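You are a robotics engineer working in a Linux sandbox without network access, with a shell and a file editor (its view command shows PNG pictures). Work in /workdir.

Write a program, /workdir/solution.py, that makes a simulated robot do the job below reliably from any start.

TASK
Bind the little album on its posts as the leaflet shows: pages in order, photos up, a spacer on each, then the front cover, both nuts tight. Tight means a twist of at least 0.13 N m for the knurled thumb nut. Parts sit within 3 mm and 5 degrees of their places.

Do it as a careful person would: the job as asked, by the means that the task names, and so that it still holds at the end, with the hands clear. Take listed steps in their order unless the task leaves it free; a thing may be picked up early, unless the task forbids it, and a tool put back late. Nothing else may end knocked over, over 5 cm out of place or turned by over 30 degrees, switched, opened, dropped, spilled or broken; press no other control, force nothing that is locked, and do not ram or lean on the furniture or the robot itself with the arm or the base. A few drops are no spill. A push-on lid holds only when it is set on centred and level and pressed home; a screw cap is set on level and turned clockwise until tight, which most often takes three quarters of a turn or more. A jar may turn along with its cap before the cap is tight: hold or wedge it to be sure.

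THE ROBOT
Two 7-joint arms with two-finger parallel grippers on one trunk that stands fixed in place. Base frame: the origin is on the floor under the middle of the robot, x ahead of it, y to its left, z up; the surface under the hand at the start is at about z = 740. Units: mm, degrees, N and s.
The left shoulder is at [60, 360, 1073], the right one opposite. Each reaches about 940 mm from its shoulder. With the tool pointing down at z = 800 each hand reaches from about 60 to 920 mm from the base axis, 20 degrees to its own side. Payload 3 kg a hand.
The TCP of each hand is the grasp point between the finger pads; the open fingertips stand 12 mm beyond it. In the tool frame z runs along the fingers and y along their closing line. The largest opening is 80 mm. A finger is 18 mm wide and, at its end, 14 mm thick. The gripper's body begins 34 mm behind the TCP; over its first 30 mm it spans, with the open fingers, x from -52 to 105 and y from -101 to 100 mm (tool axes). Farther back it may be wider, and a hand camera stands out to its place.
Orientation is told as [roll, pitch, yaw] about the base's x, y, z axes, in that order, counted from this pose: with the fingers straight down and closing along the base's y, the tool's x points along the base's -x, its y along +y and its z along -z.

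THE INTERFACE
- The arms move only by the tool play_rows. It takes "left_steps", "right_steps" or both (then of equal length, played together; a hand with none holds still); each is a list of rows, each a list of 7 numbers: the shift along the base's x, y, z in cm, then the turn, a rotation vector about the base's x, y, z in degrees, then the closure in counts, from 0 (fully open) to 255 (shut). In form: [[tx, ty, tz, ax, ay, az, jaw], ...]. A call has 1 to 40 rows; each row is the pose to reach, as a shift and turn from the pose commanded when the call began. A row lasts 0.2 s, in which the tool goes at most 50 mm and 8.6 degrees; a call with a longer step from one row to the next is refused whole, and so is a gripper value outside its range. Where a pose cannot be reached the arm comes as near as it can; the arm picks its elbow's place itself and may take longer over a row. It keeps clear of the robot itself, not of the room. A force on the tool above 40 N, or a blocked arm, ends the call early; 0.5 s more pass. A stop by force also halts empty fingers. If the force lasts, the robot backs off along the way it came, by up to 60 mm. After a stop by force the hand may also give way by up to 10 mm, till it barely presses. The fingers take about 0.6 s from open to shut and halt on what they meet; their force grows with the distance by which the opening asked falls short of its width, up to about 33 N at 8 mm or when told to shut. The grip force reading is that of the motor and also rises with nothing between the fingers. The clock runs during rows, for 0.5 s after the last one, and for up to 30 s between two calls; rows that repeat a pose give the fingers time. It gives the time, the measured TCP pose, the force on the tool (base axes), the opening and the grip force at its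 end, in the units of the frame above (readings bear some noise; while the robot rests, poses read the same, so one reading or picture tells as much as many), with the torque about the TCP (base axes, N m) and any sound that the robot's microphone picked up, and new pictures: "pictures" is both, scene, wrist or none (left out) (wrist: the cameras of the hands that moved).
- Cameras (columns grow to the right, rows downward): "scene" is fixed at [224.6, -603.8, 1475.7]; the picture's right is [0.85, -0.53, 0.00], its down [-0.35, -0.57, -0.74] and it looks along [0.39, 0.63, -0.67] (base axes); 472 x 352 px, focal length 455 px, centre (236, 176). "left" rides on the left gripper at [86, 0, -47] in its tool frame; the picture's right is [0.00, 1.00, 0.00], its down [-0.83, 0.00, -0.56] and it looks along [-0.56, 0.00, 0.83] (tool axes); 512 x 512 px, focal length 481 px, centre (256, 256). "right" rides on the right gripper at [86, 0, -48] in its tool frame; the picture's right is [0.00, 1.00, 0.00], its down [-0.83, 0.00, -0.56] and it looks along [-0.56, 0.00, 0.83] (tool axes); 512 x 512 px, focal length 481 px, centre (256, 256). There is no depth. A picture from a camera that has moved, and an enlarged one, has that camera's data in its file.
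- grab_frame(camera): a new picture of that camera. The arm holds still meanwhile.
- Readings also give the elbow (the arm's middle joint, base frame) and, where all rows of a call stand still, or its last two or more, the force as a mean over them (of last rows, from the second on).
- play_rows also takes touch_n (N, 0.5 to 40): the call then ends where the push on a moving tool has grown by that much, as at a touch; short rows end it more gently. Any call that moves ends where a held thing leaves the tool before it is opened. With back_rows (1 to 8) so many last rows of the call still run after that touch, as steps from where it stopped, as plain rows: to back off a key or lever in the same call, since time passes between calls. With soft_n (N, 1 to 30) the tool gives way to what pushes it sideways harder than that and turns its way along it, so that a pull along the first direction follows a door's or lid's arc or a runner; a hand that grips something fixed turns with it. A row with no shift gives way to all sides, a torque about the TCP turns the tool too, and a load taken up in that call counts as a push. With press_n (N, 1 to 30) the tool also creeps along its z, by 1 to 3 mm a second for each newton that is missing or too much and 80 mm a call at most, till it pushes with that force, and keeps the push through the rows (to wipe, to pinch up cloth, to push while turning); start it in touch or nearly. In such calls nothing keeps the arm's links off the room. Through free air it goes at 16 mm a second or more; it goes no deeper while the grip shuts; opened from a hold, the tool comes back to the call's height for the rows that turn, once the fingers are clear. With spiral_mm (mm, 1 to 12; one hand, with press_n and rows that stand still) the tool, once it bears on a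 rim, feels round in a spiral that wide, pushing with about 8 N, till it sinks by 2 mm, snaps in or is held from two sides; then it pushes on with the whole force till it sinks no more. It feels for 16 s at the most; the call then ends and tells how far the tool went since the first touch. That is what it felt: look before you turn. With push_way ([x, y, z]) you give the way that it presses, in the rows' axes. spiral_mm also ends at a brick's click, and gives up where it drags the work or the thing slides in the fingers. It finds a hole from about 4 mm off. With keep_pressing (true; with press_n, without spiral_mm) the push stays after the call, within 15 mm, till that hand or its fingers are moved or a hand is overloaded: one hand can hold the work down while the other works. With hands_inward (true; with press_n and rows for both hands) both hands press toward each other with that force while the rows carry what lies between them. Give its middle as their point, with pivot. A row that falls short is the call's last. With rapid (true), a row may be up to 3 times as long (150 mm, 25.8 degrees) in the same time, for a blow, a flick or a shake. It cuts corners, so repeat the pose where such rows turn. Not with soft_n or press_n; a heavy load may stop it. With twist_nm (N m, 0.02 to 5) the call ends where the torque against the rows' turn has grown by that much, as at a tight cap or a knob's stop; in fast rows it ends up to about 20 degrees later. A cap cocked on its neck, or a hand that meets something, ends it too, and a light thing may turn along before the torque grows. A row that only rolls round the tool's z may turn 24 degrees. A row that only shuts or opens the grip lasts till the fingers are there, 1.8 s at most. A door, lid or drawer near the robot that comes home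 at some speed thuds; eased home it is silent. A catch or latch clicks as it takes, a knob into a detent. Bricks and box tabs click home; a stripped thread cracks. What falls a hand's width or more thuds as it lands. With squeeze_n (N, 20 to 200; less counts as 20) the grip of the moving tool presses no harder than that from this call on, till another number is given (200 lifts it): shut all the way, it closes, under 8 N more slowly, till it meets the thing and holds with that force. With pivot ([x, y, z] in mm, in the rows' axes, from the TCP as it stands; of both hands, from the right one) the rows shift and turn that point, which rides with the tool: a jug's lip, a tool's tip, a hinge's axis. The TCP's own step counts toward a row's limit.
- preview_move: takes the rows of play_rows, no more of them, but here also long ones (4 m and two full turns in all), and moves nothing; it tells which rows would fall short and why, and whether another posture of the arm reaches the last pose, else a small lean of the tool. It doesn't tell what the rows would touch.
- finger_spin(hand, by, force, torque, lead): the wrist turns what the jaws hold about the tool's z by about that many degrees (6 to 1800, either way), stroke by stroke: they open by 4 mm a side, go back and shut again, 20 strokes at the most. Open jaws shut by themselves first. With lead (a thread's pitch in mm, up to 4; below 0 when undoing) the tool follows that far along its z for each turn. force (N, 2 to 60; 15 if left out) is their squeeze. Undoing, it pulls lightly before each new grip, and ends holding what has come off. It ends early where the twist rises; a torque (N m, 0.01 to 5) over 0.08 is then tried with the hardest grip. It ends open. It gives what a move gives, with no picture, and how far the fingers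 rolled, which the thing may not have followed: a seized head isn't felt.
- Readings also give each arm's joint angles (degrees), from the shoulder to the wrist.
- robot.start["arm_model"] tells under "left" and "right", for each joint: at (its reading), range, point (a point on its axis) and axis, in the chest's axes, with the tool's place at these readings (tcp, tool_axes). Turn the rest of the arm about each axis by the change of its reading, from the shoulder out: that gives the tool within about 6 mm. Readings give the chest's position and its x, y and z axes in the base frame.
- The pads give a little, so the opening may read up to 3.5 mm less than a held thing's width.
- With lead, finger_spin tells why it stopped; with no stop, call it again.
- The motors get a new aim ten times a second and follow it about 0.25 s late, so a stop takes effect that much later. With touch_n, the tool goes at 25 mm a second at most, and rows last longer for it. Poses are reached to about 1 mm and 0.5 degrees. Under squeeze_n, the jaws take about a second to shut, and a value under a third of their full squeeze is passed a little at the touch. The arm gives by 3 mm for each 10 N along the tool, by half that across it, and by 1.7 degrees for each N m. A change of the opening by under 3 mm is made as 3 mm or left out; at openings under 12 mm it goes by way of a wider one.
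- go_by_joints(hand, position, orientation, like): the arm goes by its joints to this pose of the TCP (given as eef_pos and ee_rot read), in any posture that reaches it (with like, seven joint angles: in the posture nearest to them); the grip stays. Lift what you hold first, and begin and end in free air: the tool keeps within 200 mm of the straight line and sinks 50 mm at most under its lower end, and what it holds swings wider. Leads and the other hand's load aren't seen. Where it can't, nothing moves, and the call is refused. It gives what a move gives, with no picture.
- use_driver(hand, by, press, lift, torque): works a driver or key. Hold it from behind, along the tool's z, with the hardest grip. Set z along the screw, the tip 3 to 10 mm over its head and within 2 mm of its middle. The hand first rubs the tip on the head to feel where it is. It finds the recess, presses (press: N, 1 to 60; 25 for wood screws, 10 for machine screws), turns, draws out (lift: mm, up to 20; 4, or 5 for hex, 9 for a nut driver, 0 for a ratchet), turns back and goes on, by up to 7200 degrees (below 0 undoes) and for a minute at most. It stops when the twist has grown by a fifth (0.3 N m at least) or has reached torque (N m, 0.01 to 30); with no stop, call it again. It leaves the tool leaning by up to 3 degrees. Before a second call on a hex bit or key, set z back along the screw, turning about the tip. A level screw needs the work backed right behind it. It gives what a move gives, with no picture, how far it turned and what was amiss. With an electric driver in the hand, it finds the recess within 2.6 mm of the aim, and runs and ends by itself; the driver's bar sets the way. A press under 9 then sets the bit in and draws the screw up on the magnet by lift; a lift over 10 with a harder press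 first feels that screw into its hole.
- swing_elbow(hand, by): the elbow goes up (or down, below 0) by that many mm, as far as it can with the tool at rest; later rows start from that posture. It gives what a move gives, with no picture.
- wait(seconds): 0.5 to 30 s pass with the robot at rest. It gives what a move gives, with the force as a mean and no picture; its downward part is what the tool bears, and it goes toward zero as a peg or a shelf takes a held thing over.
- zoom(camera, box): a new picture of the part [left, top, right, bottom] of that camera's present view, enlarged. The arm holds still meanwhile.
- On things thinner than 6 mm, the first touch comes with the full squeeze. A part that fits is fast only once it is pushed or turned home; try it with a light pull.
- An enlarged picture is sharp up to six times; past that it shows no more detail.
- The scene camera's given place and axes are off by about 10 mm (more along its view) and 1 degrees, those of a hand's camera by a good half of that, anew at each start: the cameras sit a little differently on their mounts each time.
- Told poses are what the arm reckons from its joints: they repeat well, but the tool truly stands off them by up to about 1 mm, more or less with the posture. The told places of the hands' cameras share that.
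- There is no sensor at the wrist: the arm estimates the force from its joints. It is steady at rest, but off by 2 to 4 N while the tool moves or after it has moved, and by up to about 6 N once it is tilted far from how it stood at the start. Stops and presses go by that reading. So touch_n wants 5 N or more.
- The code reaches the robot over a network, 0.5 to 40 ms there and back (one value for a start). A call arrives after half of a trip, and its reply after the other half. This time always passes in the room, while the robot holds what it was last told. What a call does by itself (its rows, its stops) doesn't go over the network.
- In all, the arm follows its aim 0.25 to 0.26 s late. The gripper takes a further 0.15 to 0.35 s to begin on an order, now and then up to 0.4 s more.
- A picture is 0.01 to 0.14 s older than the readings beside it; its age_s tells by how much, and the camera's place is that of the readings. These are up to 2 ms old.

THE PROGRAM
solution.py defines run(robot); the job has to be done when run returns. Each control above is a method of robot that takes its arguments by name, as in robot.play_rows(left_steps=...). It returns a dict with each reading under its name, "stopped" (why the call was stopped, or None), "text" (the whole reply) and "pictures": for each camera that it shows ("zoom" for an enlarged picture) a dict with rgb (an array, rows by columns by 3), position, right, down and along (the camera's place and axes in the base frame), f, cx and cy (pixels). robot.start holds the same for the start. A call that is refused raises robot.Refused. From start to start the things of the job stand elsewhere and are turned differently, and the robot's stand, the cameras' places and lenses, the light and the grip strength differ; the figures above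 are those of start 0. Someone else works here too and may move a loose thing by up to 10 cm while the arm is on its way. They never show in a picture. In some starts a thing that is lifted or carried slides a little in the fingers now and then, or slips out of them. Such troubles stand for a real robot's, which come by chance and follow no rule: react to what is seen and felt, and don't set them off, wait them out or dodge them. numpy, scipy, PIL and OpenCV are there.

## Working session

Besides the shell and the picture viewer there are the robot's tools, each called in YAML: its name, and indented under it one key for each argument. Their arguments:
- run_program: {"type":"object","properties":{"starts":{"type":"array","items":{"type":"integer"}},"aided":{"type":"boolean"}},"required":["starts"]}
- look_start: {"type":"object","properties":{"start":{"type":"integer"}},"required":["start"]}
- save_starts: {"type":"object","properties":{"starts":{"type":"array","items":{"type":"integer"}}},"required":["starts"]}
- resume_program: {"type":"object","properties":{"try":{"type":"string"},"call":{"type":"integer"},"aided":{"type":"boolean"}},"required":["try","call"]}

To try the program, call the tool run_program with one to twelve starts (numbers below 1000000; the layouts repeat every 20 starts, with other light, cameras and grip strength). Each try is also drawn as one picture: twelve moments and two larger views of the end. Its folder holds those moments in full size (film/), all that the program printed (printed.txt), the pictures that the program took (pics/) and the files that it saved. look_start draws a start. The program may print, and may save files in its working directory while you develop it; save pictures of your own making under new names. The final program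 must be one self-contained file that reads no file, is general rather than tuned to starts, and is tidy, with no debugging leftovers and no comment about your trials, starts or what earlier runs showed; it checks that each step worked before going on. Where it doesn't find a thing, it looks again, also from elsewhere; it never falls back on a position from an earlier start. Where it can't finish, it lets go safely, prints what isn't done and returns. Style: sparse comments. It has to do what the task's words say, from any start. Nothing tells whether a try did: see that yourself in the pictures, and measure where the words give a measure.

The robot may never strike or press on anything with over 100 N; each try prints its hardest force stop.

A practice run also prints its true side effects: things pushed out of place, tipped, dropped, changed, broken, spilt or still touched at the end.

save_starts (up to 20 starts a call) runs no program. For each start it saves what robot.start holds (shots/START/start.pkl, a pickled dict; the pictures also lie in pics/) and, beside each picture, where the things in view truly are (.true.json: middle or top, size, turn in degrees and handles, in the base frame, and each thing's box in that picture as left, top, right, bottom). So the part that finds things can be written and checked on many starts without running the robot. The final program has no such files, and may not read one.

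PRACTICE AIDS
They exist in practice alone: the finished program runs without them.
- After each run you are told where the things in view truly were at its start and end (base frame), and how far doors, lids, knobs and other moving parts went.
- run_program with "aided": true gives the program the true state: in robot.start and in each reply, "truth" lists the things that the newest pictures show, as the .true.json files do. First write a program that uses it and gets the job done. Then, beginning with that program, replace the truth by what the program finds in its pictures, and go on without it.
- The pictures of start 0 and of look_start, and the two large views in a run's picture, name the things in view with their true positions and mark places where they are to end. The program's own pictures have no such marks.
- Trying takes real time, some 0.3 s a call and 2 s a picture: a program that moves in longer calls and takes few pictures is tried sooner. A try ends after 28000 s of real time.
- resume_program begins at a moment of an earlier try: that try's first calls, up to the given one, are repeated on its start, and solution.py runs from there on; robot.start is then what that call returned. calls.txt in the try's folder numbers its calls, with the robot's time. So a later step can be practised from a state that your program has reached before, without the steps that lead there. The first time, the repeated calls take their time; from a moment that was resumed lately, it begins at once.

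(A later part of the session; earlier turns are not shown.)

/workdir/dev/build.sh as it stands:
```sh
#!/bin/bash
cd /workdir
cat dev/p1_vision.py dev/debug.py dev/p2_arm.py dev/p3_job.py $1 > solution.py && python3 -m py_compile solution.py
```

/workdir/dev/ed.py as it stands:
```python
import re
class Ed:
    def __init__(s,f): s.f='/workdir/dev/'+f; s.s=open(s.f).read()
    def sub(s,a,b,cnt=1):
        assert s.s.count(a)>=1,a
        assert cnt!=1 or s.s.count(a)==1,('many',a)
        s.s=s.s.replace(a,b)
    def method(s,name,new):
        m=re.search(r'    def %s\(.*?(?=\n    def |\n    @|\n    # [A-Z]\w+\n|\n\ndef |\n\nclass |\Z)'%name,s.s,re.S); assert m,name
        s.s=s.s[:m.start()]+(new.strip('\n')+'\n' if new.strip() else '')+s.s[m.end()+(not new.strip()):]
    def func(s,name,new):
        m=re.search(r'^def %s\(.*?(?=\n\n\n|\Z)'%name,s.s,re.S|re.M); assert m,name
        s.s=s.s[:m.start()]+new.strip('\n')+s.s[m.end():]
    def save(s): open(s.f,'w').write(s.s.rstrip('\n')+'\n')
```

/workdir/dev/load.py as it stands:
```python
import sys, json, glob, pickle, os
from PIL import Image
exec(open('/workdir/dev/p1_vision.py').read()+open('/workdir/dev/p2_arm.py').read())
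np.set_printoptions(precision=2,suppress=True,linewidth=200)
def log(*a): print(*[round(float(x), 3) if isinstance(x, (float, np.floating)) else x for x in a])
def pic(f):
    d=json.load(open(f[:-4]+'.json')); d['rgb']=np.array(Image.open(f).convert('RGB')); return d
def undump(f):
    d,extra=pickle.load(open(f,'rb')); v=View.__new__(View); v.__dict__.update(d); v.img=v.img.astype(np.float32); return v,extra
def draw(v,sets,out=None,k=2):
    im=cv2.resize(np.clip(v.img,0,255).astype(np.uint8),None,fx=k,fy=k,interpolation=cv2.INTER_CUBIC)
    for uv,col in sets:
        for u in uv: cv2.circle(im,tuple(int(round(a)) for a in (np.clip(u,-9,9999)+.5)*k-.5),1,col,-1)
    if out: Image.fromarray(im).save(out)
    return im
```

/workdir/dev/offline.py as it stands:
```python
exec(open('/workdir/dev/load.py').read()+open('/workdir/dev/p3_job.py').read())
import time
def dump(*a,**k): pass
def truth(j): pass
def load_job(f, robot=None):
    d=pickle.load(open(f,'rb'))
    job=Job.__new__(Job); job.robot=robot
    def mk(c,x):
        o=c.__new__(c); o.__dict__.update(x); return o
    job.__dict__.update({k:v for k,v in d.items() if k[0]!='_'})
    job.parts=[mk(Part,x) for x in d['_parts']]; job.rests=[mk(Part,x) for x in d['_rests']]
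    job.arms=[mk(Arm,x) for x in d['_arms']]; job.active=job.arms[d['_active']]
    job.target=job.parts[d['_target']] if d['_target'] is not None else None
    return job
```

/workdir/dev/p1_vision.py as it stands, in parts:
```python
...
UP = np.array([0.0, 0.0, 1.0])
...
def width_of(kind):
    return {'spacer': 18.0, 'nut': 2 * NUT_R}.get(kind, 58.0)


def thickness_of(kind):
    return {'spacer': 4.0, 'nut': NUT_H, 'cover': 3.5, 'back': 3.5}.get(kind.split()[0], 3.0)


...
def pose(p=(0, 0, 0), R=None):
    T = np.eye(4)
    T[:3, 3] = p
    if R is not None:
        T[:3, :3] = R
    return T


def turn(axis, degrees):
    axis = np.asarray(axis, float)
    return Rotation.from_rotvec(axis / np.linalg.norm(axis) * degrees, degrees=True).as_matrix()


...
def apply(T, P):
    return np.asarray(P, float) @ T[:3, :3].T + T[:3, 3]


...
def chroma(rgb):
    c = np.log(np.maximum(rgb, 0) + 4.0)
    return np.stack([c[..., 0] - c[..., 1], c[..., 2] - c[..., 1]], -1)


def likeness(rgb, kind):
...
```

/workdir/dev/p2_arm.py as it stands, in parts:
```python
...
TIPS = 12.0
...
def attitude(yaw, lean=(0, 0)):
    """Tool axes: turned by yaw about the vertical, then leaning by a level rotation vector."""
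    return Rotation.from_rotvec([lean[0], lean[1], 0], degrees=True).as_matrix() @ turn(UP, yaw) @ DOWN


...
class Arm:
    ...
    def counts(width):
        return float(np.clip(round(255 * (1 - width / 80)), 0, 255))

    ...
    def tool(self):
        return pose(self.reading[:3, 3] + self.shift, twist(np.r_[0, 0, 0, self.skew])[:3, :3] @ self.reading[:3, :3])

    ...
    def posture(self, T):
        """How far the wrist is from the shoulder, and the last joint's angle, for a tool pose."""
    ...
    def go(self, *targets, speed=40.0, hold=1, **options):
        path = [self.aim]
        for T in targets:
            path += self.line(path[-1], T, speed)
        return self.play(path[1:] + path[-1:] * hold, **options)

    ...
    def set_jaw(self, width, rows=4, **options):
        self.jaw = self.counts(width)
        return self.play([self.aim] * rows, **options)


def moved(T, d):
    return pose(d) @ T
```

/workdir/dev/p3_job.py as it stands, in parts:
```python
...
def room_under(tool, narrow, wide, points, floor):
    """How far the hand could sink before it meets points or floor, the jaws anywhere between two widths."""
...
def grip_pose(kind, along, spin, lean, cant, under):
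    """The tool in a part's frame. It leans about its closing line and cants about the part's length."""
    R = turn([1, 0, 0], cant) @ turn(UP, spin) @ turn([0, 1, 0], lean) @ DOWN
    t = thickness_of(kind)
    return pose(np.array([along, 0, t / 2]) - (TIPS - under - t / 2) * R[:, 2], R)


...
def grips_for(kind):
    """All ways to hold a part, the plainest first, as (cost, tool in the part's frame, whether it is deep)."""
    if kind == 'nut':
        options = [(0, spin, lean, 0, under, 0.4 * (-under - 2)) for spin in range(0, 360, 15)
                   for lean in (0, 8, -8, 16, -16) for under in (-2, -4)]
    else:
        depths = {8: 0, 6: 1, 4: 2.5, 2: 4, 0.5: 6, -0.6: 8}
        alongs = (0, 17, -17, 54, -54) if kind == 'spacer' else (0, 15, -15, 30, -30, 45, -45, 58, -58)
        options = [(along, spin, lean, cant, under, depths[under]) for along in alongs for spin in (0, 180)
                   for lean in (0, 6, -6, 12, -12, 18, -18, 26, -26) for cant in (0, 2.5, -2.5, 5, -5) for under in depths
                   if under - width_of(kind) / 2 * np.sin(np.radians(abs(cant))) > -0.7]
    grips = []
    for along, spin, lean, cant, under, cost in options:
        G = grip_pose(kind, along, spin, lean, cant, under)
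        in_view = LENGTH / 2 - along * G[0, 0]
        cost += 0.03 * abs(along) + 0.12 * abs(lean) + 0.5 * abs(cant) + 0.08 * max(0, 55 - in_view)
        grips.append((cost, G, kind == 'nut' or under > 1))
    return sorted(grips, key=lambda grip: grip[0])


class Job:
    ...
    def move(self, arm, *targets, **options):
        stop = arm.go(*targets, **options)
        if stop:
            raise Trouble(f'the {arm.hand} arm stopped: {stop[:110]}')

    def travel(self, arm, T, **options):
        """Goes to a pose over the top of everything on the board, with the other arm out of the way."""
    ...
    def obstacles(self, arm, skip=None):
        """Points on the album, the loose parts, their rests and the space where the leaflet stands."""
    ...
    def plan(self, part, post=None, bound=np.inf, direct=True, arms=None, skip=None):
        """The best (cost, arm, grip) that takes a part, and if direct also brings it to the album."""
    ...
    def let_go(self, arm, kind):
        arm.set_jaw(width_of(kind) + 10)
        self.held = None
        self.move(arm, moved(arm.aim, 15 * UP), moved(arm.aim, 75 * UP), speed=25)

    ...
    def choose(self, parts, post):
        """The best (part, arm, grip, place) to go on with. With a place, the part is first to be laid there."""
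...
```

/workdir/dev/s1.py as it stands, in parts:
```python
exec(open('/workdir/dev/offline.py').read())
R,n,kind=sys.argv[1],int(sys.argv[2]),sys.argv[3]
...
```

run_program:
  starts: [0]
  aided: true

```text
start 0: the program ran to its end; ended at 112 s after 47 calls; force stops 1, the hardest at 40 N; side effects: none; picture: runs/025_start0/film.png
truly, at the start (base frame, mm): red album page middle [645.0, -180.0, 767.0], turned -90.0 degrees; spacer strip middle [705.0, 355.0, 766.0], turned 0.0 degrees; yellow album page middle [535.0, 240.0, 767.0], turned -90.0 degrees; spacer strip middle [705.0, 410.0, 766.0], turned 0.0 degrees; green album page middle [755.0, 240.0, 767.0], turned -90.0 degrees; spacer strip middle [705.0, -295.0, 766.0], turned 0.0 degrees; teal album page middle [535.0, -180.0, 767.0], turned -90.0 degrees; spacer strip middle [705.0, -350.0, 766.0], turned 0.0 degrees; pink album page middle [645.0, 240.0, 767.0], turned -90.0 degrees; spacer strip middle [515.0, 30.0, 766.0], turned -90.0 degrees; front cover middle [755.0, -180.0, 766.0], turned -90.0 degrees; knurled thumb nut middle [574.0, 81.0, 759.0], turned -144.0 degrees; knurled thumb nut middle [580.0, -5.0, 759.0], turned -90.0 degrees; back cover middle [685.0, 30.0, 792.0], turned -90.0 degrees; grey project board middle [645.0, 30.0, 755.0], turned -90.0 degrees; red twine middle [762.0, 512.0, 745.0]
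truly, at the end (base frame, mm): red album page middle [645.0, -180.0, 767.0], turned -90.0 degrees; spacer strip middle [705.0, 355.0, 766.0], turned 0.0 degrees; yellow album page middle [535.0, 240.0, 767.0], turned -90.0 degrees; spacer strip middle [705.0, 410.0, 766.0], turned 0.0 degrees; green album page middle [755.0, 240.0, 767.0], turned -90.0 degrees; spacer strip middle [705.0, -295.0, 766.0], turned 0.0 degrees; teal album page middle [536.0, -91.0, 763.0], turned -90.0 degrees; spacer strip middle [705.0, -350.0, 766.0], turned 0.0 degrees; pink album page middle [645.0, 240.0, 767.0], turned -90.0 degrees; spacer strip middle [494.0, 27.0, 756.0], turned -89.0 degrees; front cover middle [732.0, -179.0, 766.0], turned -90.0 degrees; knurled thumb nut middle [574.0, 81.0, 759.0], turned -144.0 degrees; back cover middle [685.0, 30.0, 792.0], turned -90.0 degrees; grey project board middle [645.0, 30.0, 755.0], turned -90.0 degrees; album leaflet middle [979.0, 56.0, 873.0], turned -83.0 degrees
8.4, -6.7, 59.8, -11.0]
left_elbow: [-21.0, 372.1, 1389.0]
right_eef_pos: [479.3, 3
after [  0.3   0.3 -15.6]
[([705.0, 355.0, 766.0], 0.0, 0), ([705.0, 410.0, 766.0], 0.0, 0), ([705.0, -295.0, 766.0], 0.0, 0), ([705.0, -350.0, 766.0], 0.0, 0), ([500.0, 36.0, 762.0], -90.0, 51)]
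touch stopped in row 17 (right hand): the force on the t [0.58 0.19 3.28] [-2.   0.6  0.1]
drag None [  0.58 -47.61  -9.72] [-2.5  4.3  4.7] t: 71.6
left_eef_pos: [429.3, 470.3, 1059.8]
left_ee_rot: [0.0, 0.0, -0.1]
left_ft_force: [-0.6, -1.6, 0.7]
left_torque: [0.06, -0.23, 0.29]
left_width: 80.0
left_grip_force: 0.0
left_joint angles: [-3.6, -28.6, -12.2, 148.4, -6.7, 59.8, -11.0]
left_elbow: [-21.0, 372.1, 1389.0]
right_eef_pos: [499.
after [ -0.5  -0.2 -16.9]
[([705.0, 355.0, 766.0], 0.0, 0), ([705.0, 410.0, 766.0], 0.0, 0), ([705.0, -295.0, 766.0], 0.0, 0), ([705.0, -350.0, 766.0], 0.0, 0), ([494.0, 27.0, 756.0], -89.0, 0)]
[([535.0, -180.0, 767.0], -90.0, 0)]
touch stopped in row 18 (right hand): the force on the t [ 0.18 -0.01 -0.03] [-1.4 -0.3  0.5]
drag None [ 0.58 50.09 -0.63] [-2.  -3.8  4.7] t: 86.5
left_eef_pos: [429.3, 470.3, 1059.8]
left_ee_rot: [0.0, 0.0, 0.0]
left_ft_force: [0.1, -1.4, 0.7]
left_torque: [0.17, -0.05, 0.12]
left_width: 80.0
left_grip_force: 0.1
left_joint angles: [-3.6, -28.6, -12.2, 148.4, -6.7, 59.8, -11.1]
left_elbow: [-21.0, 372.1, 1389.0]
right_eef_pos: [534.9,
after [ 0.   0.  -3.6]
[([536.0, -131.0, 766.0], -90.0, 7)]
touch stopped in row 18 (right hand): the force on the t [ 0.08 -0.51  0.97] [-2.7 -1.2  0. ]
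drag None [ 0.78 38.89 -2.83] [-1.9 -5.9  5. ] t: 97.3
left_eef_pos: [429.3, 470.3, 1059.8]
left_ee_rot: [0.0, 0.0, 0.0]
left_ft_force: [0.2, -1.7, -0.1]
left_torque: [0.2, -0.11, 0.21]
left_width: 80.0
left_grip_force: 0.1
left_joint angles: [-3.6, -28.6, -12.2, 148.4, -6.7, 59.8, -11.1]
left_elbow: [-21.0, 372.1, 1389.0]
right_eef_pos: [536.1,
after [-0.3  0.6 -7.1]
[([536.0, -91.0, 763.0], -90.0, 5)]
[([755.0, -180.0, 766.0], -90.0, 0)]
touch stopped in row 18 (right hand): the force on the t [ 0.28  0.09 -0.13] [-1.6 -1.   1.4]
drag None [-43.72  -0.31  -4.93] [-0.1 -2.   4.3] t: 110.0
left_eef_pos: [429.3, 470.3, 1059.8]
left_ee_rot: [0.0, 0.0, 0.0]
left_ft_force: [-0.3, -0.9, 0.6]
left_torque: [0.13, -0.23, 0.17]
left_width: 80.0
left_grip_force: 0.0
left_joint angles: [-3.6, -28.6, -12.2, 148.4, -6.7, 59.8, -11.1]
left_elbow: [-21.0, 372.1, 1389.0]
right_eef_pos: [710.
after [-0.5  0.1 -8.5]
[([732.0, -179.0, 766.0], -90.0, 20)]
```

```bash
cd /workdir; grep -E '^(touch|drag|after|\[\()' runs/025_start0/printed.txt | cut -c1-260 | head -16
```

```text
[([574.0, 81.0, 759.0], -144.0, 0), ([580.0, -5.0, 759.0], -90.0, 0)]
touch stopped in row 18 (right hand): the force on the t [-0.22 -0.51 -0.13] [-1.7 -1.2  0.3]
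drag None [ -0.62 -40.71  -0.73] [-1.4 -1.1 -0.2] t: 13.7
after [0.  0.  0.3]
[([574.0, 81.0, 759.0], -144.0, 0), ([578.0, -26.0, 762.0], 0.0, 90)]
touch stopped in row 17 (right hand): the force on the t [ 0.29 -0.01  2.68] [-1.6 -1.5  0.7]
drag None [-39.71   0.29  -5.62] [-3.1 -3.2  6.6] t: 30.5
after [ -0.3   0.4 -11.5]
[([574.0, 81.0, 759.0], -144.0, 0)]
[([705.0, 355.0, 766.0], 0.0, 0), ([705.0, 410.0, 766.0], 0.0, 0), ([705.0, -295.0, 766.0], 0.0, 0), ([705.0, -350.0, 766.0], 0.0, 0), ([515.0, 30.0, 766.0], -90.0, 0)]
touch stopped in row 18 (right hand): the force on the t [-0.22 -0.21  0.17] [-1.4 -2.5  0.2]
drag stopped in row 7 (right hand): the force on the to [1.78 4.39 0.17] [-2.3 -1.7 -0.4] t: 45.9
after [ 0.   1.  -0.3]
[([705.0, 355.0, 766.0], 0.0, 0), ([705.0, 410.0, 766.0], 0.0, 0), ([705.0, -295.0, 766.0], 0.0, 0), ([705.0, -350.0, 766.0], 0.0, 0), ([516.0, 36.0, 766.0], -90.0, 0)]
touch stopped in row 18 (right hand): the force on the t [-0.83 -0.71 -0.15] [-1.8 -1.8  1.4]
drag None [-30.43   0.19 -13.95] [-2.2  1.   0.9] t: 56.6
```

```bash
cd /workdir; cat > dev/x2.py <<'EOF'


def run(robot):
    job = Job(robot)
    arm = job.arms[0]
    def true(name, near):
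        r = robot.grab_frame(camera=arm.hand)
        return min(((q['centre'], q.get('yaw'), q.get('tilt')) for q in r['truth'] if name in q['name']), key=lambda q: np.linalg.norm(np.array(q[0]) - near), default=None)
    for kind, p0, spot in (('spacer', [515, 30, 764], [400, -60]), ('teal', [535, -180, 764], [400, -330])):
        t, w = thickness_of(kind), width_of(kind)
        arm.jaw = arm.counts(0)
        X = pose([*spot, 740 + TIPS], attitude(0))
        job.travel(arm, moved(X, 20 * UP))
        arm.go(moved(X, -8 * UP), speed=1, touch_n=6)
        floor = arm.tool[2, 3] - TIPS - 0.4
        print('floor', floor)
        P = pose(p0, turn(UP, -90)); G = grip_pose(kind, 0, 180, 0, 0, 2)
        arm.jaw = arm.counts(w + 12)
        job.travel(arm, moved(P @ G, 30 * UP)); arm.go(P @ G, speed=6); arm.set_jaw(0, 5)
        P = pose([*spot, floor], turn(UP, -90))
        job.travel(arm, moved(P @ G, 30 * UP)); arm.go(moved(P @ G, 3 * UP), speed=4, touch_n=6); job.let_go(arm, kind)
        for along, lean, under in ((0, 0, -0.6), (0, 12, -0.6), (50, 12, -0.6), (0, 26, -0.6), (50, 26, -0.6), (50, 36, -0.6), (0, 36, -0.6), (-50, -18, -0.6), (50, 26, -1.3), (50, 36, 0.2)):
            q = true(kind, np.array([*spot, floor]))
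            P = pose([q[0][0], q[0][1], floor], turn(UP, q[1] if q[1] < 0 else q[1] - 180))
            G = grip_pose(kind, along, 180, lean, 0, under)
            lift = -room_under(P @ G, w, w, np.zeros((0, 3)), floor) - under
            T = moved(P @ G, lift * UP)
            arm.jaw = arm.counts(w + 12)
            job.move(arm, moved(T, 30 * UP)); s = arm.go(T, speed=6, touch_n=8); off = arm.tool[2, 3] - T[2, 3]; arm.set_jaw(0, 5); w0 = arm.width
            s2 = arm.go(moved(T, 40 * UP), moved(T, [0, 40, 40]), moved(T, 40 * UP), speed=14)
            print(kind, along, lean, under, 'lift %.1f off %.1f' % (lift, off), s and s[:40], w0, arm.width, s2 and s2[:60], true(kind, np.array([*spot, floor + 40])))
            arm.go(moved(T, 1 * UP), speed=4, touch_n=6); job.let_go(arm, kind)
EOF
dev/build.sh dev/x2.py
```

```text
(no output)
```

run_program:
  starts: [0]
  aided: true

```text
start 0: the program crashed; ended at 34 s after 12 calls; force stops 1, the hardest at 40 N; side effects: pa spacer4 on the floor; pa red is still touched; picture: runs/026_start0/film.png
truly, at the start (base frame, mm): red album page middle [645.0, -180.0, 767.0], turned -90.0 degrees; spacer strip middle [705.0, 355.0, 766.0], turned 0.0 degrees; yellow album page middle [535.0, 240.0, 767.0], turned -90.0 degrees; spacer strip middle [705.0, 410.0, 766.0], turned 0.0 degrees; green album page middle [755.0, 240.0, 767.0], turned -90.0 degrees; spacer strip middle [705.0, -295.0, 766.0], turned 0.0 degrees; teal album page middle [535.0, -180.0, 767.0], turned -90.0 degrees; spacer strip middle [705.0, -350.0, 766.0], turned 0.0 degrees; pink album page middle [645.0, 240.0, 767.0], turned -90.0 degrees; spacer strip middle [515.0, 30.0, 766.0], turned -90.0 degrees;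 front cover middle [755.0, -180.0, 766.0], turned -90.0 degrees; knurled thumb nut middle [574.0, 81.0, 759.0], turned -144.0 degrees; knurled thumb nut middle [580.0, -5.0, 759.0], turned -90.0 degrees; back cover middle [685.0, 30.0, 792.0], turned -90.0 degrees; grey project board middle [645.0, 30.0, 755.0], turned -90.0 degrees; red twine middle [762.0, 512.0, 745.0]
truly, at the end (base frame, mm): red album page middle [683.0, -203.0, 770.0], turned -103.0 degrees; spacer strip middle [705.0, 355.0, 766.0], turned 0.0 degrees; yellow album page middle [535.0, 240.0, 767.0], turned -90.0 degrees; spacer strip middle [705.0, 410.0, 766.0], turned 0.0 degrees; green album page middle [755.0, 240.0, 767.0], turned -90.0 degrees; spacer strip middle [706.0, -296.0, 766.0], turned 0.0 degrees; teal album page middle [535.0, -180.0, 767.0], turned -90.0 degrees; spacer strip middle [705.0, -350.0, 766.0], turned 0.0 degrees; pink album page middle [645.0, 240.0, 767.0], turned -90.0 degrees; spacer strip middle [399.0, -60.0, 2.0], turned -90.0 degrees; knurled thumb nut middle [574.0, 81.0, 759.0], turned -144.0 degrees; back cover middle [685.0, 30.0, 792.0], turned -90.0 degrees; grey project board middle [645.0, 30.0, 755.0], turned -90.0 degrees; album leaflet middle [979.0, 56.0, 873.0], turned -83.0 degrees
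floor 731.2690445288323
Traceback (most recent call last):
  File "solution.py", line 1865, in run
    job.move(arm, moved(T, 30 * UP)); s = arm.go(T, speed=6, touch_n=8); off = arm.tool[2, 3] - T[2, 3]; arm.set_jaw(0, 5); w0 = arm.width
    ~~~~~~~~^^^^^^^^^^^^^^^^^^^^^^^^
  File "solution.py", line 878, in move
    raise Trouble(f'the {arm.hand} arm stopped: {stop[:110]}')
<run_path>.Trouble: the right arm stopped: stopped in row 13 (right hand): the force on the tool passed its limit at 40 N (the readings are from after th
```

```bash
cd /workdir; python3 - <<'EOF'
s=open('dev/x2.py').read()
s=s.replace("[400, -60]","[553, -335]").replace("[400, -330]","[553, -335]").replace("740 + TIPS","754 + TIPS")
s=s.replace("P = pose([*spot, floor], turn(UP, -90))","P0, G0 = P, G\n        P = pose([*spot, floor], turn(UP, -180))")
s=s.replace("turn(UP, q[1] if q[1] < 0 else q[1] - 180))","turn(UP, 180 + (q[1] + 90) % 180 - 90))")
s=s.replace("G = grip_pose(kind, along, 180, lean, 0, under)","G = grip_pose(kind, along, 180, -lean, 0, under)")
s=s.replace("lift = -room_under","print(P[:3, 3], (P @ G)[:3, 3], (P @ G)[:3, 0], (P @ G)[:3, 2])\n            lift = -room_under")
s+="""        arm.jaw = arm.counts(w + 12)
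        G = grip_pose(kind, 0, 180, 0, 0, -0.6)
        job.travel(arm, moved(P @ G, 30 * UP)); arm.go(P @ G, speed=6, touch_n=8); arm.set_jaw(0, 5)
        job.travel(arm, moved(P0 @ G, 30 * UP)); arm.go(moved(P0 @ G, 1 * UP), speed=4, touch_n=6); job.let_go(arm, kind)
"""
open('dev/x2.py','w').write(s)
exec(open('dev/offline.py').read())
for lean in (26,-26):
    T=pose([553,-335,754],turn(UP,180))@grip_pose('spacer',50,180,lean,0,-.6); print(lean,T[:3,3],T[:3,0],T[:3,2],apply(T,[(-52,0,-34),(105,0,-34)]))
EOF
```

```text
26 [ 507.65 -335.    765.53] [-0.9   0.    0.44] [-0.44  0.   -0.9 ] [[ 569.29 -335.    773.29]
 [ 428.18 -335.    842.12]]
-26 [ 498.35 -335.    765.53] [-0.9   0.   -0.44] [ 0.44 -0.   -0.9 ] [[ 530.19 -335.    818.88]
 [ 389.08 -335.    750.06]]
```

```bash
cd /workdir; sed -i 's/180, -lean, 0, under/180, lean, 0, under/; s/\[553, -335\]/[553, -360]/g; /print(P\[:3, 3\]/d' dev/x2.py; python3 - <<'EOF'
s=open('/workdir/dev/x2.py').read()
print(s[s.index("for along"):])
EOF
dev/build.sh dev/x2.py
```

```text
for along, lean, under in ((0, 0, -0.6), (0, 12, -0.6), (50, 12, -0.6), (0, 26, -0.6), (50, 26, -0.6), (50, 36, -0.6), (0, 36, -0.6), (-50, -18, -0.6), (50, 26, -1.3), (50, 36, 0.2)):
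            q = true(kind, np.array([*spot, floor]))
            P = pose([q[0][0], q[0][1], floor], turn(UP, 180 + (q[1] + 90) % 180 - 90))
            G = grip_pose(kind, along, 180, lean, 0, under)
            lift = -room_under(P @ G, w, w, np.zeros((0, 3)), floor) - under
            T = moved(P @ G, lift * UP)
            arm.jaw = arm.counts(w + 12)
            job.move(arm, moved(T, 30 * UP)); s = arm.go(T, speed=6, touch_n=8); off = arm.tool[2, 3] - T[2, 3]; arm.set_jaw(0, 5); w0 = arm.width
            s2 = arm.go(moved(T, 40 * UP), moved(T, [0, 40, 40]), moved(T, 40 * UP), speed=14)
            print(kind, along, lean, under, 'lift %.1f off %.1f' % (lift, off), s and s[:40], w0, arm.width, s2 and s2[:60], true(kind, np.array([*spot, floor + 40])))
            arm.go(moved(T, 1 * UP), speed=4, touch_n=6); job.let_go(arm, kind)
        arm.jaw = arm.counts(w + 12)
        G = grip_pose(kind, 0, 180, 0, 0, -0.6)
        job.travel(arm, moved(P @ G, 30 * UP)); arm.go(P @ G, speed=6, touch_n=8); arm.set_jaw(0, 5)
        job.travel(arm, moved(P0 @ G, 30 * UP)); arm.go(moved(P0 @ G, 1 * UP), speed=4, touch_n=6); job.let_go(arm, kind)
```

run_program:
  starts: [0]
  aided: true

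```text
start 0: the program ran to its end; ended at 413 s after 213 calls; force stops 0; side effects: none; picture: runs/027_start0/film.png
truly, at the start (base frame, mm): red album page middle [645.0, -180.0, 767.0], turned -90.0 degrees; spacer strip middle [705.0, 355.0, 766.0], turned 0.0 degrees; yellow album page middle [535.0, 240.0, 767.0], turned -90.0 degrees; spacer strip middle [705.0, 410.0, 766.0], turned 0.0 degrees; green album page middle [755.0, 240.0, 767.0], turned -90.0 degrees; spacer strip middle [705.0, -295.0, 766.0], turned 0.0 degrees; teal album page middle [535.0, -180.0, 767.0], turned -90.0 degrees; spacer strip middle [705.0, -350.0, 766.0], turned 0.0 degrees; pink album page middle [645.0, 240.0, 767.0], turned -90.0 degrees; spacer strip middle [515.0, 30.0, 766.0], turned -90.0 degrees; front cover middle [755.0, -180.0, 766.0], turned -90.0 degrees; knurled thumb nut middle [574.0, 81.0, 759.0], turned -144.0 degrees; knurled thumb nut middle [580.0, -5.0, 759.0], turned -90.0 degrees; back cover middle [685.0, 30.0, 792.0], turned -90.0 degrees; grey project board middle [645.0, 30.0, 755.0], turned -90.0 degrees; red twine middle [762.0, 512.0, 745.0]
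truly, at the end (base frame, mm): red album page middle [645.0, -180.0, 767.0], turned -90.0 degrees; spacer strip middle [705.0, 355.0, 766.0], turned 0.0 degrees; yellow album page middle [535.0, 240.0, 767.0], turned -90.0 degrees; spacer strip middle [705.0, 410.0, 766.0], turned 0.0 degrees; green album page middle [755.0, 240.0, 767.0], turned -90.0 degrees; spacer strip middle [705.0, -295.0, 766.0], turned 0.0 degrees; teal album page middle [534.0, -178.0, 767.0], turned -90.0 degrees; spacer strip middle [705.0, -350.0, 766.0], turned 0.0 degrees; pink album page middle [645.0, 240.0, 767.0], turned -90.0 degrees; spacer strip middle [514.0, 31.0, 766.0], turned -90.0 degrees; front cover middle [755.0, -180.0, 766.0], turned -90.0 degrees; knurled thumb nut middle [574.0, 81.0, 759.0], turned -144.0 degrees; knurled thumb nut middle [580.0, -5.0, 759.0], turned -90.0 degrees; grey project board middle [645.0, 30.0, 755.0], turned -90.0 degrees; back cover middle [685.0, 30.0, 792.0], turned -90.0 degrees
floor 753.7690445288323
spacer 0 0 -0.6 lift -0.0 off 0.0 None 16.7 16.7 None ([552.0, -359.0, 797.0], 180.0, 1)
spacer 0 12 -0.6 lift 1.8 off -0.2 None 16.7 16.7 None ([552.0, -357.0, 795.0], 180.0, 1)
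spacer 50 12 -0.6 lift 1.8 off 0.2 None 16.7 16.7 None ([553.0, -357.0, 796.0], 180.0, 1)
spacer 0 26 -0.6 lift 3.8 off 0.4 None 16.7 16.7 None ([552.0, -356.0, 796.0], 180.0, 0)
spacer 50 26 -0.6 lift 3.8 off -0.1 None 16.7 16.7 None ([553.0, -355.0, 794.0], 180.0, 3)
spacer 50 36 -0.6 lift 5.0 off -0.2 None 16.7 16.7 None ([554.0, -355.0, 796.0], 180.0, 0)
spacer 0 36 -0.6 lift 5.0 off 0.4 None 16.7 16.7 None ([554.0, -354.0, 796.0], 180.0, 1)
spacer -50 -18 -0.6 lift 2.7 off -0.1 None 16.7 16.7 None ([553.0, -353.0, 797.0], 179.0, 1)
spacer 50 26 -1.3 lift 3.9 off 0.4 None 16.7 16.7 None ([553.0, -352.0, 796.0], 180.0, 1)
spacer 50 36 0.2 lift 4.9 off 0.3 None 16.7 16.7 None ([554.0, -352.0, 796.0], 180.0, 1)
floor 753.7690445288323
teal 0 0 -0.6 lift -0.0 off -0.3 None 56.8 56.8 None ([552.0, -359.0, 797.0], -180.0, 0)
teal 0 12 -0.6 lift 1.9 off -0.0 None 56.6 56.6 None ([552.0, -357.0, 797.0], -180.0, 1)
teal 50 12 -0.6 lift 1.9 off 0.3 None 56.8 56.8 None ([553.0, -357.0, 797.0], -179.0, 0)
teal 0 26 -0.6 lift 3.9 off 0.4 None 56.6 56.6 None ([552.0, -357.0, 797.0], -179.0, 0)
teal 50 26 -0.6 lift 3.9 off -0.0 None 56.8 56.8 None ([552.0, -356.0, 798.0], -179.0, 0)
teal 50 36 -0.6 lift 5.1 off 0.0 None 56.6 25.8 stopped in row 7 (right hand): the held thing left the tool; ([545.0, -356.0, 757.0], -179.0, 0)
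teal 0 36 -0.6 lift 5.1 off -0.1 None 56.8 56.8 None ([545.0, -354.0, 797.0], -180.0, 0)
teal -50 -18 -0.6 lift 2.7 off -0.2 None 56.8 56.8 None ([545.0, -353.0, 798.0], -179.0, 0)
teal 50 26 -1.3 lift 3.9 off -0.2 None 56.8 56.8 None ([546.0, -352.0, 797.0], -180.0, 0)
teal 50 36 0.2 lift 5.0 off 0.4 None 56.8 56.8 None ([546.0, -351.0, 795.0], 180.0, 3)
```

```bash
cd /workdir; python3 - <<'EOF'
import pickle,glob,numpy as np
np.set_printoptions(precision=0,suppress=True,linewidth=200)
for R in sorted(glob.glob('/workdir/runs/024_*')):
    fs=sorted(glob.glob(R+'/state_*.pkl'),key=lambda f:float(f.split('_')[-1][:-4]))[:14]
    J=np.array([[a['joints'][:3] for a in pickle.load(open(f,'rb'))['_arms']] for f in fs])
    print(R[-4:],'R j1',J[:,0,0],'j3',J[:,0,2]); print('     L j1',J[:,1,0],'j3',J[:,1,2])
d=pickle.load(open(glob.glob('/workdir/shots/0/start.pkl')[0],'rb')); print(d['arm_model']['right']['range'])
EOF
```

```text
1004 R j1 [ -26.  -17.    1.  -15.  -42.  -25.  -37.    7.  -15.  -15.  -24.  -28.  -35. -141.] j3 [ 37.  35.  29.  39.  24.  33.  39.  42.  39.  43.  44.  45.  55. 124.]
     L j1 [  2.   2.   2.   0.   7. -31. -31. -31. -47. -62. -62. -62. -61. -59.] j3 [-17. -17. -17. -16.  25.  14.  14.  14.  28.  42.  42.  42.  40.  39.]
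1005 R j1 [-14.   2.  12.  -3.   7.  12.  12.  18.  21.  20.  21.  26.  26.] j3 [ 31.  31.  31.  31.  11.   3.   4.  -6. -13. -12. -15. -23. -22.]
     L j1 [ -3.  -3.  -3. -26. -26. -26. -27. -27. -27. -28. -28. -28. -27.] j3 [-13. -13. -13.   9.   9.   9.  10.  10.  10.  11.  11.  11.  10.]
1008 R j1 [  -0.    1.    5.    9.  -24.   -2.  -25.  -14.   -8.  -41. -115.  -74.  -73.  -73.] j3 [ 32.  26.  26.  27.   8.  14.   8.  28.  36.  23. 139.  51.  50.  50.]
     L j1 [ -8.  -8.  -8.  -8.  20. -26.  16. -23. -23.  11. -48.  -4.  50.  45.] j3 [ -8.  -8.  -8.  -8.  10.   8.  21.   6.   6.  36.  29.  56. -44. -30.]
1013 R j1 [   4.   10.  -22.   -3.  -28.  -97.  -95.  -96.  -78.  -78. -118. -106.  -69.  -69.] j3 [ 30.  23.   5.  23.  43. 106. 101. 102.  54.  54. 129. 133.  48.  48.]
     L j1 [ -8. -10.  22.  -4.  -5.  -3.  -4.  -4.  23.  30.  -5.  -5.  13.  16.] j3 [ -8.  -6.   4. -12. -11. -13. -12. -12.   3. -11. -11. -11.  13.  21.]
1014 R j1 [  5. -20. -20. -20. -20. -20. -24.  13.  18.  22.  25.  28.  28.  28.] j3 [ 23.   3.   3.   3.   3.   3.   6.  15.  13.  -1.  -6. -13. -12. -13.]
     L j1 [-20.  12.  -2.  14.  11.  -3.   4. -48. -48. -48. -48. -44. -44. -44.] j3 [ 3. 20. 17. 19. 21. 27. 38. 30. 30. 30. 30. 26. 26. 26.]
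1016 R j1 [ -4. -10.  17. -13.  -5. -20. -20. -10.   5.   1. -10.   7. -29. -54.] j3 [33. 11. 17. -3. 14.  3.  3. 13. 23. 24. 28. 10. 46. 70.]
     L j1 [-10. -10. -10.  30.  29.  69.  68.  39.  39.  39.  43.  46.  47.  46.] j3 [ -6.  -6.  -6.   8. -42. -32. -31. -50. -50. -50. -53. -55. -55. -55.]
1017 R j1 [  2.   8. -27.  -7. -38. -38. -38. -18.  -1. -45. -45. -45. -46. -45.] j3 [32. 26. 10. 22. 20. 20. 20. 26. 38. 27. 27. 27. 28. 27.]
     L j1 [-10. -10.  18.  -2.   3.   5.   6.  15.  15.  26.  22.  24.  26.  19.] j3 [ -7.  -6.   5. -14.  28.  17.  15. -29. -29. -11.   0.  -1.   0.   9.]
1019 R j1 [ 12. -17. -17. -17. -17. -29. -29. -29.  17.   3.  28. -48. -63. -66.] j3 [25.  0.  0.  0.  0. 12. 12. 12. 18. 25.  0. 76. 84. 81.]
     L j1 [ -37.   -7.  -24.  -27. -117.  -45.  -23.  -28. -133.  -45.  -46.  -47.  -46.  -46.] j3 [ 19.  42.  51.  49. 147.  51.  62.  60. 124.  27.  28.  28.  28.  28.]
2000 R j1 [  -2.    7.    9.  -11. -108. -106. -100.  -96.  -92. -136.  -83.] j3 [ 26.  22.  20.  42. 120. 119. 113. 107. 103. 159.  57.]
     L j1 [-29. -19. -19.  -7.   5.  20.  32.  46.  51.  53. 163.] j3 [  12.    2.    2.   -9.  -20.  -34.  -44.  -54.  -58.  -58. -154.]
2003 R j1 [ -44.  -31.  -79. -111. -100.  -98. -114. -109. -106. -113. -110. -107. -114.] j3 [ 59.  63. 105. 142. 142. 141. 155. 151. 149. 153. 152. 149. 155.]
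     L j1 [3. 3. 3. 6. 6. 6. 7. 7. 7. 6. 6. 6. 6.] j3 [-19. -19. -19. -22. -22. -22. -22. -22. -22. -21. -21. -21. -21.]
2006 R j1 [ -10.   -4.   -4.    8. -131.  -87.  -87.  -87.  -87.  -87. -118. -110. -118. -121.] j3 [ 43.  37.  36.  47. 140.  59.  59.  59.  59.  59. 112. 102. 110. 105.]
     L j1 [-56. -56. -56. -53. -14.  20.  12.  12.  18.  20. -16. -15. -15. -12.] j3 [36. 36. 36. 34. -3. 10. 23. 22. 11.  9. -0. -2. -1. -4.]
2011 R j1 [ -50.   -3.   -6. -140. -140. -142. -119. -110. -110.  -67.  -67.  -67. -110.] j3 [ 31.  37.  39. 129. 129. 131. 121. 126. 125.  46.  46.  46. 124.]
     L j1 [ 26.   1.   1.  29.  46. 164.  69.  69.  69. 164. 164. 163.  68.] j3 [  5. -16. -16.  -3. -22. -91. -61. -61. -61. -92. -90. -91. -61.]
[[-164.0, 164.0], [-99.0, 99.0], [-164.0, 164.0], [6.0, 174.0], [-164.0, 164.0], [-33.0, 179.0], [-209.0, 119.0]]
```

```bash
cd /workdir; cp dev/p3_job.py dev/p3_v5.py; cp dev/p1_vision.py dev/p1_v5.py; python3 - <<'EOF'
import sys; sys.path.insert(0,'dev')
from ed import Ed
e=Ed('p3_job.py')
e.sub("""        options = [(along, spin, lean, cant, under, depths[under]) for along in alongs for spin in (0, 180)
                   for lean in (0, 6, -6, 12, -12, 18, -18, 26, -26) for cant in (0, 2.5, -2.5, 5, -5) for under in depths
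                   if under - width_of(kind) / 2 * np.sin(np.radians(abs(cant))) > -0.7]
""","""        # a shallow grip that leans holds by the fingers' lower corners
        options = [(along, spin, lean, cant, under - 9 * np.tan(np.radians(abs(lean))) * (under < 1), depths[under])
                   for along in alongs for spin in (0, 180) for lean in (0, 6, -6, 12, -12, 18, -18, 26, -26, 35)
                   for cant in (0, 2.5, -2.5, 5, -5) for under in depths
                   if under - width_of(kind) / 2 * np.sin(np.radians(abs(cant))) > -0.7]
""")
e.sub("alongs = (0, 17, -17, 54, -54) if","alongs = (0, 17, -17, 54, -54, 66, -66) if")
e.save()
EOF
grep -n "54" dev/p3_job.py | head; cat > dev/p_test.py <<'EOF'
exec(open('/workdir/dev/offline.py').read())
def case(R,t,kind,p,h,roll=0):
    R='/workdir/runs/024_start'+R
    job=load_job(sorted(glob.glob(R+'/state*'),key=lambda f:abs(float(f.split('_')[-1][:-4])-t))[0])
    job.futile=[]
    for a in job.arms: a.reply={'t':0}
    part=job.target; part.kind=kind; part.T=pose(p,turn(UP,h)@turn([1,0,0],roll))
    t=time.time(); c=job.choose([part],None)
    print('   ',R[-4:],p,[(a.hand,round(job.plan(part,direct=False,arms=[a])[0],1)) for a in job.arms],round(time.time()-t))
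    return job
if __name__=='__main__':
  for p,h in (((789.4,-162.6,754.5),58.6),((801.9,-142.2,754.6),58.6),((809.8,-121.3,754.8),51.6),((826.9,-126.8,754.8),36)): case('1005',430,'spacer',p,h)
  for p,h in (((803,10.3,754.5),116),((795.6,5.7,754.1),121.6),((802.6,-4.3,754),121.6)): case('1008',1230,'spacer',p,h)
  for p,h in (((781,-56.4,754.5),67.3),((793,-30.5,754.6),66.7),((800.7,-15,754.3),66)): case('1014',1100,'spacer',p,h)
EOF
python3 dev/p_test.py
```

```text
3:BOARD_Z, REST_HIGH, JIG_HIGH = 754.0, 10.0, 12.0
98:        alongs = (0, 17, -17, 54, -54, 66, -66) if kind == 'spacer' else (0, 15, -15, 30, -30, 45, -45, 58, -58)
spacer None  25 t 0
    1005 (789.4, -162.6, 754.5) [('right', inf), ('left', inf)] 6
spacer None  25 t 0
    1005 (801.9, -142.2, 754.6) [('right', inf), ('left', inf)] 5
spacer None  25 t 0
    1005 (809.8, -121.3, 754.8) [('right', inf), ('left', inf)] 5
spacer None  25 t 0
    1005 (826.9, -126.8, 754.8) [('right', inf), ('left', inf)] 5
spacer left relay [565.2  -71.27] 16.402 [72.09  0.   14.48] [-0.44  0.   -0.9 ] t 0
    1008 (803, 10.3, 754.5) [('right', inf), ('left', np.float64(11.4))] 4
spacer left relay [565.2  -71.27] 19.024 [63.69  0.   15.85] [-0.57  0.   -0.82] t 0
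    1008 (795.6, 5.7, 754.1) [('right', inf), ('left', np.float64(14.0))] 5
spacer left relay [565.2  -71.27] 19.049 [63.69  0.   15.85] [-0.57  0.   -0.82] t 0
    1008 (802.6, -4.3, 754) [('right', inf), ('left', np.float64(14.0))] 5
spacer right relay [564.73  30.22] 16.887 [-23.57   0.    15.47] [ 0.44 -0.   -0.9 ] t 0
    1014 (781, -56.4, 754.5) [('right', np.float64(11.9)), ('left', inf)] 5
spacer right relay [564.73  30.22] 15.964 [-60.09   0.    14.48] [ 0.44 -0.   -0.9 ] t 0
    1014 (793, -30.5, 754.6) [('right', np.float64(11.0)), ('left', inf)] 5
spacer right relay [564.73  30.22] 18.342 [-72.57   0.    15.47] [ 0.44 -0.   -0.9 ] t 0
    1014 (800.7, -15, 754.3) [('right', np.float64(13.3)), ('left', inf)] 5
```

```bash
cd /workdir; cat > /tmp/t.py <<'EOF'
__name__='x'
exec(open('/workdir/dev/p_test.py').read())
job=case('1005',430,'spacer',(789.4,-162.6,754.5),58.6)
part=job.target; arm=job.arms[0]; pts=job.obstacles(arm,part)
print([(p.kind,p.T[:3,3]) for p in job.parts])
for along in (-66,-54,-17,0,17):
  for spin in (0,180):
    row=[]
    for lean in (-26,-18,-12,-6,0,6,12,18,26,35):
        T=part.T@grip_pose('spacer',along,spin,lean,0,-0.6-9*np.tan(np.radians(abs(lean))))
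        row.append('%3d/%4d/%3d'%(*arm.posture(T),room_under(T,22,30,pts,arm.floor)))
    print(along,spin,*row)
EOF
python3 /tmp/t.py
```

```text
spacer None  25 t 0
    1005 (789.4, -162.6, 754.5) [('right', inf), ('left', inf)] 7
[('cover', array([ 807.22, -279.81,  765.62])), ('pink', array([697.65, 140.82, 764.38])), ('spacer', array([755.04, 311.05, 766.  ])), ('spacer', array([ 789.4, -162.6,  754.5])), ('spacer', array([755.57, 256.17, 765.68])), ('teal', array([ 586.92, -279.17,  764.15])), ('spacer', array([ 758.43, -450.79,  761.48])), ('green', array([806.59, 141.83, 765.75])), ('nut', array([633.61, -36.25, 753.87])), ('nut', array([ 628.56, -123.27,  754.24]))]
-66 0 586/ -84/-14 594/ -70/-10 603/ -61/-11 615/ -53/-12 629/ -47/-13 644/ -42/-13 660/ -39/-13 677/ -37/-14 701/ -35/-46 729/ -37/-51
-66 180 701/-215/-46 677/-217/-39 660/-219/-32 644/-222/-25 629/ 132/-17 615/ 126/-12 603/ 118/-11 594/ 109/-10 586/  95/ -8 583/  76/ -6
-54 0 593/ -82/-14 601/ -68/-14 611/ -60/-13 623/ -52/-13 637/ -46/-13 652/ -41/-13 668/ -38/-13 686/ -36/-34 710/ -36/-40 738/ -37/-44
-54 180 710/-216/-60 686/-216/-35 668/-218/-30 652/-221/-24 637/ 133/-17 623/ 127/-13 611/ 119/-13 601/ 111/-14 593/  97/-14 589/  78/-13
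-17 0 614/ -77/-16 624/ -64/-14 635/ -56/ -7 648/ -49/-12 662/ -44/-17 678/ -40/-20 695/ -38/-22 713/ -37/-48 738/ -37/-49 767/ -36/-47
-17 180 738/-217/-140 713/-217/-73 695/-218/-39 678/-220/-20 662/-224/-17 648/ 130/-12 635/ 123/ -7 624/ 115/-14 614/ 102/-15 609/  84/-16
0 0 625/ -75/-17 636/ -62/-13 647/ -55/-21 660/ -48/-23 674/ -43/-24 690/ -40/-44 708/ -38/-44 726/ -37/-43 751/ -36/-41 781/ -35/-100
0 180 751/-216/-187 726/-217/-95 708/-218/-59 690/-220/-44 674/-223/-24 660/ 131/-23 647/ 124/-21 636/ 117/-13 625/ 104/-11 618/  87/ -9
17 0 635/ -73/-23 647/ -61/-24 658/ -53/-39 672/ -47/-41 687/ -42/-43 703/ -39/-42 720/ -38/-40 739/ -37/-38 764/ -35/-70 794/ -34/-189
17 180 764/-215/-210 739/-217/-128 720/-218/-81 703/-219/-59 687/-222/-43 672/ 132/-41 658/ 126/-39 647/ 118/-24 635/ 106/-23 628/  89/-21
```

```bash
cd /workdir; cat > /tmp/t.py <<'EOF'
exec(open('/workdir/dev/load.py').read())
ims=[];ls=[]
for f in ['024_start2003/v093','024_start2003/v094','024_start2000/v094','024_start2000/v095']:
    v=undump(glob.glob('runs/'+f+'*')[0])[0]
    l=likeness(v.img,'cover'); c=chroma(v.img)
    ang=np.degrees(np.arctan2(c[...,1],c[...,0])); size=np.linalg.norm(c,axis=2)
    g=np.dstack([l*255,np.clip((ang-100)*5,0,255)*(size>.2),np.clip(size*200,0,255)]).astype(np.uint8)
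    ims.append(np.vstack([np.dstack([l*255]*3).astype(np.uint8),g]))
    m=l>0.5; print(f,np.histogram2d(ang[m],size[m],bins=[np.arange(100,150,5),[0,.3,.4,.5,.6,.7,.8,1,1.5]])[0].astype(int))
Image.fromarray(np.hstack(ims)[:512]).save('/tmp/m.png')
EOF
python3 /tmp/t.py | head -20
```

```text
024_start2003/v093 [[  29   16    1    0    0    0    0    0]
 [ 177  108    8    2    0    1    0    0]
 [ 347 2140   80    3    2    0    0    0]
 [ 185 4836 3949   94    3    2    1    0]
 [  19  112 2151  237   16    8    9    0]
 [  41   22   98   23   14   12   48   11]
 [  54   43   24   19   18   15   85   54]
 [  44   38   24   21    8   13   38   55]
 [   6   11    1    0    0    0    0    0]]
024_start2003/v094 [[  18   18    0    0    0    0    0    0]
 [  70   66    4    0    1    0    0    0]
 [ 273 1046   73    2    2    2    0    0]
 [  96 2253 6435   16    7    3    9    0]
 [  26   45 2771 2221   17   14    8   14]
 [  44   20   27  228   16   36   34   50]
 [  34   61   33   21   21   35   77   79]
 [  22   37   40   34   34   27   57   49]
 [  12   19    2    0    0    0    0    0]]
024_start2000/v094 [[  46   40    7    0    0    0    0    0]
 [ 253  185   49   26   15   24   26    0]
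```

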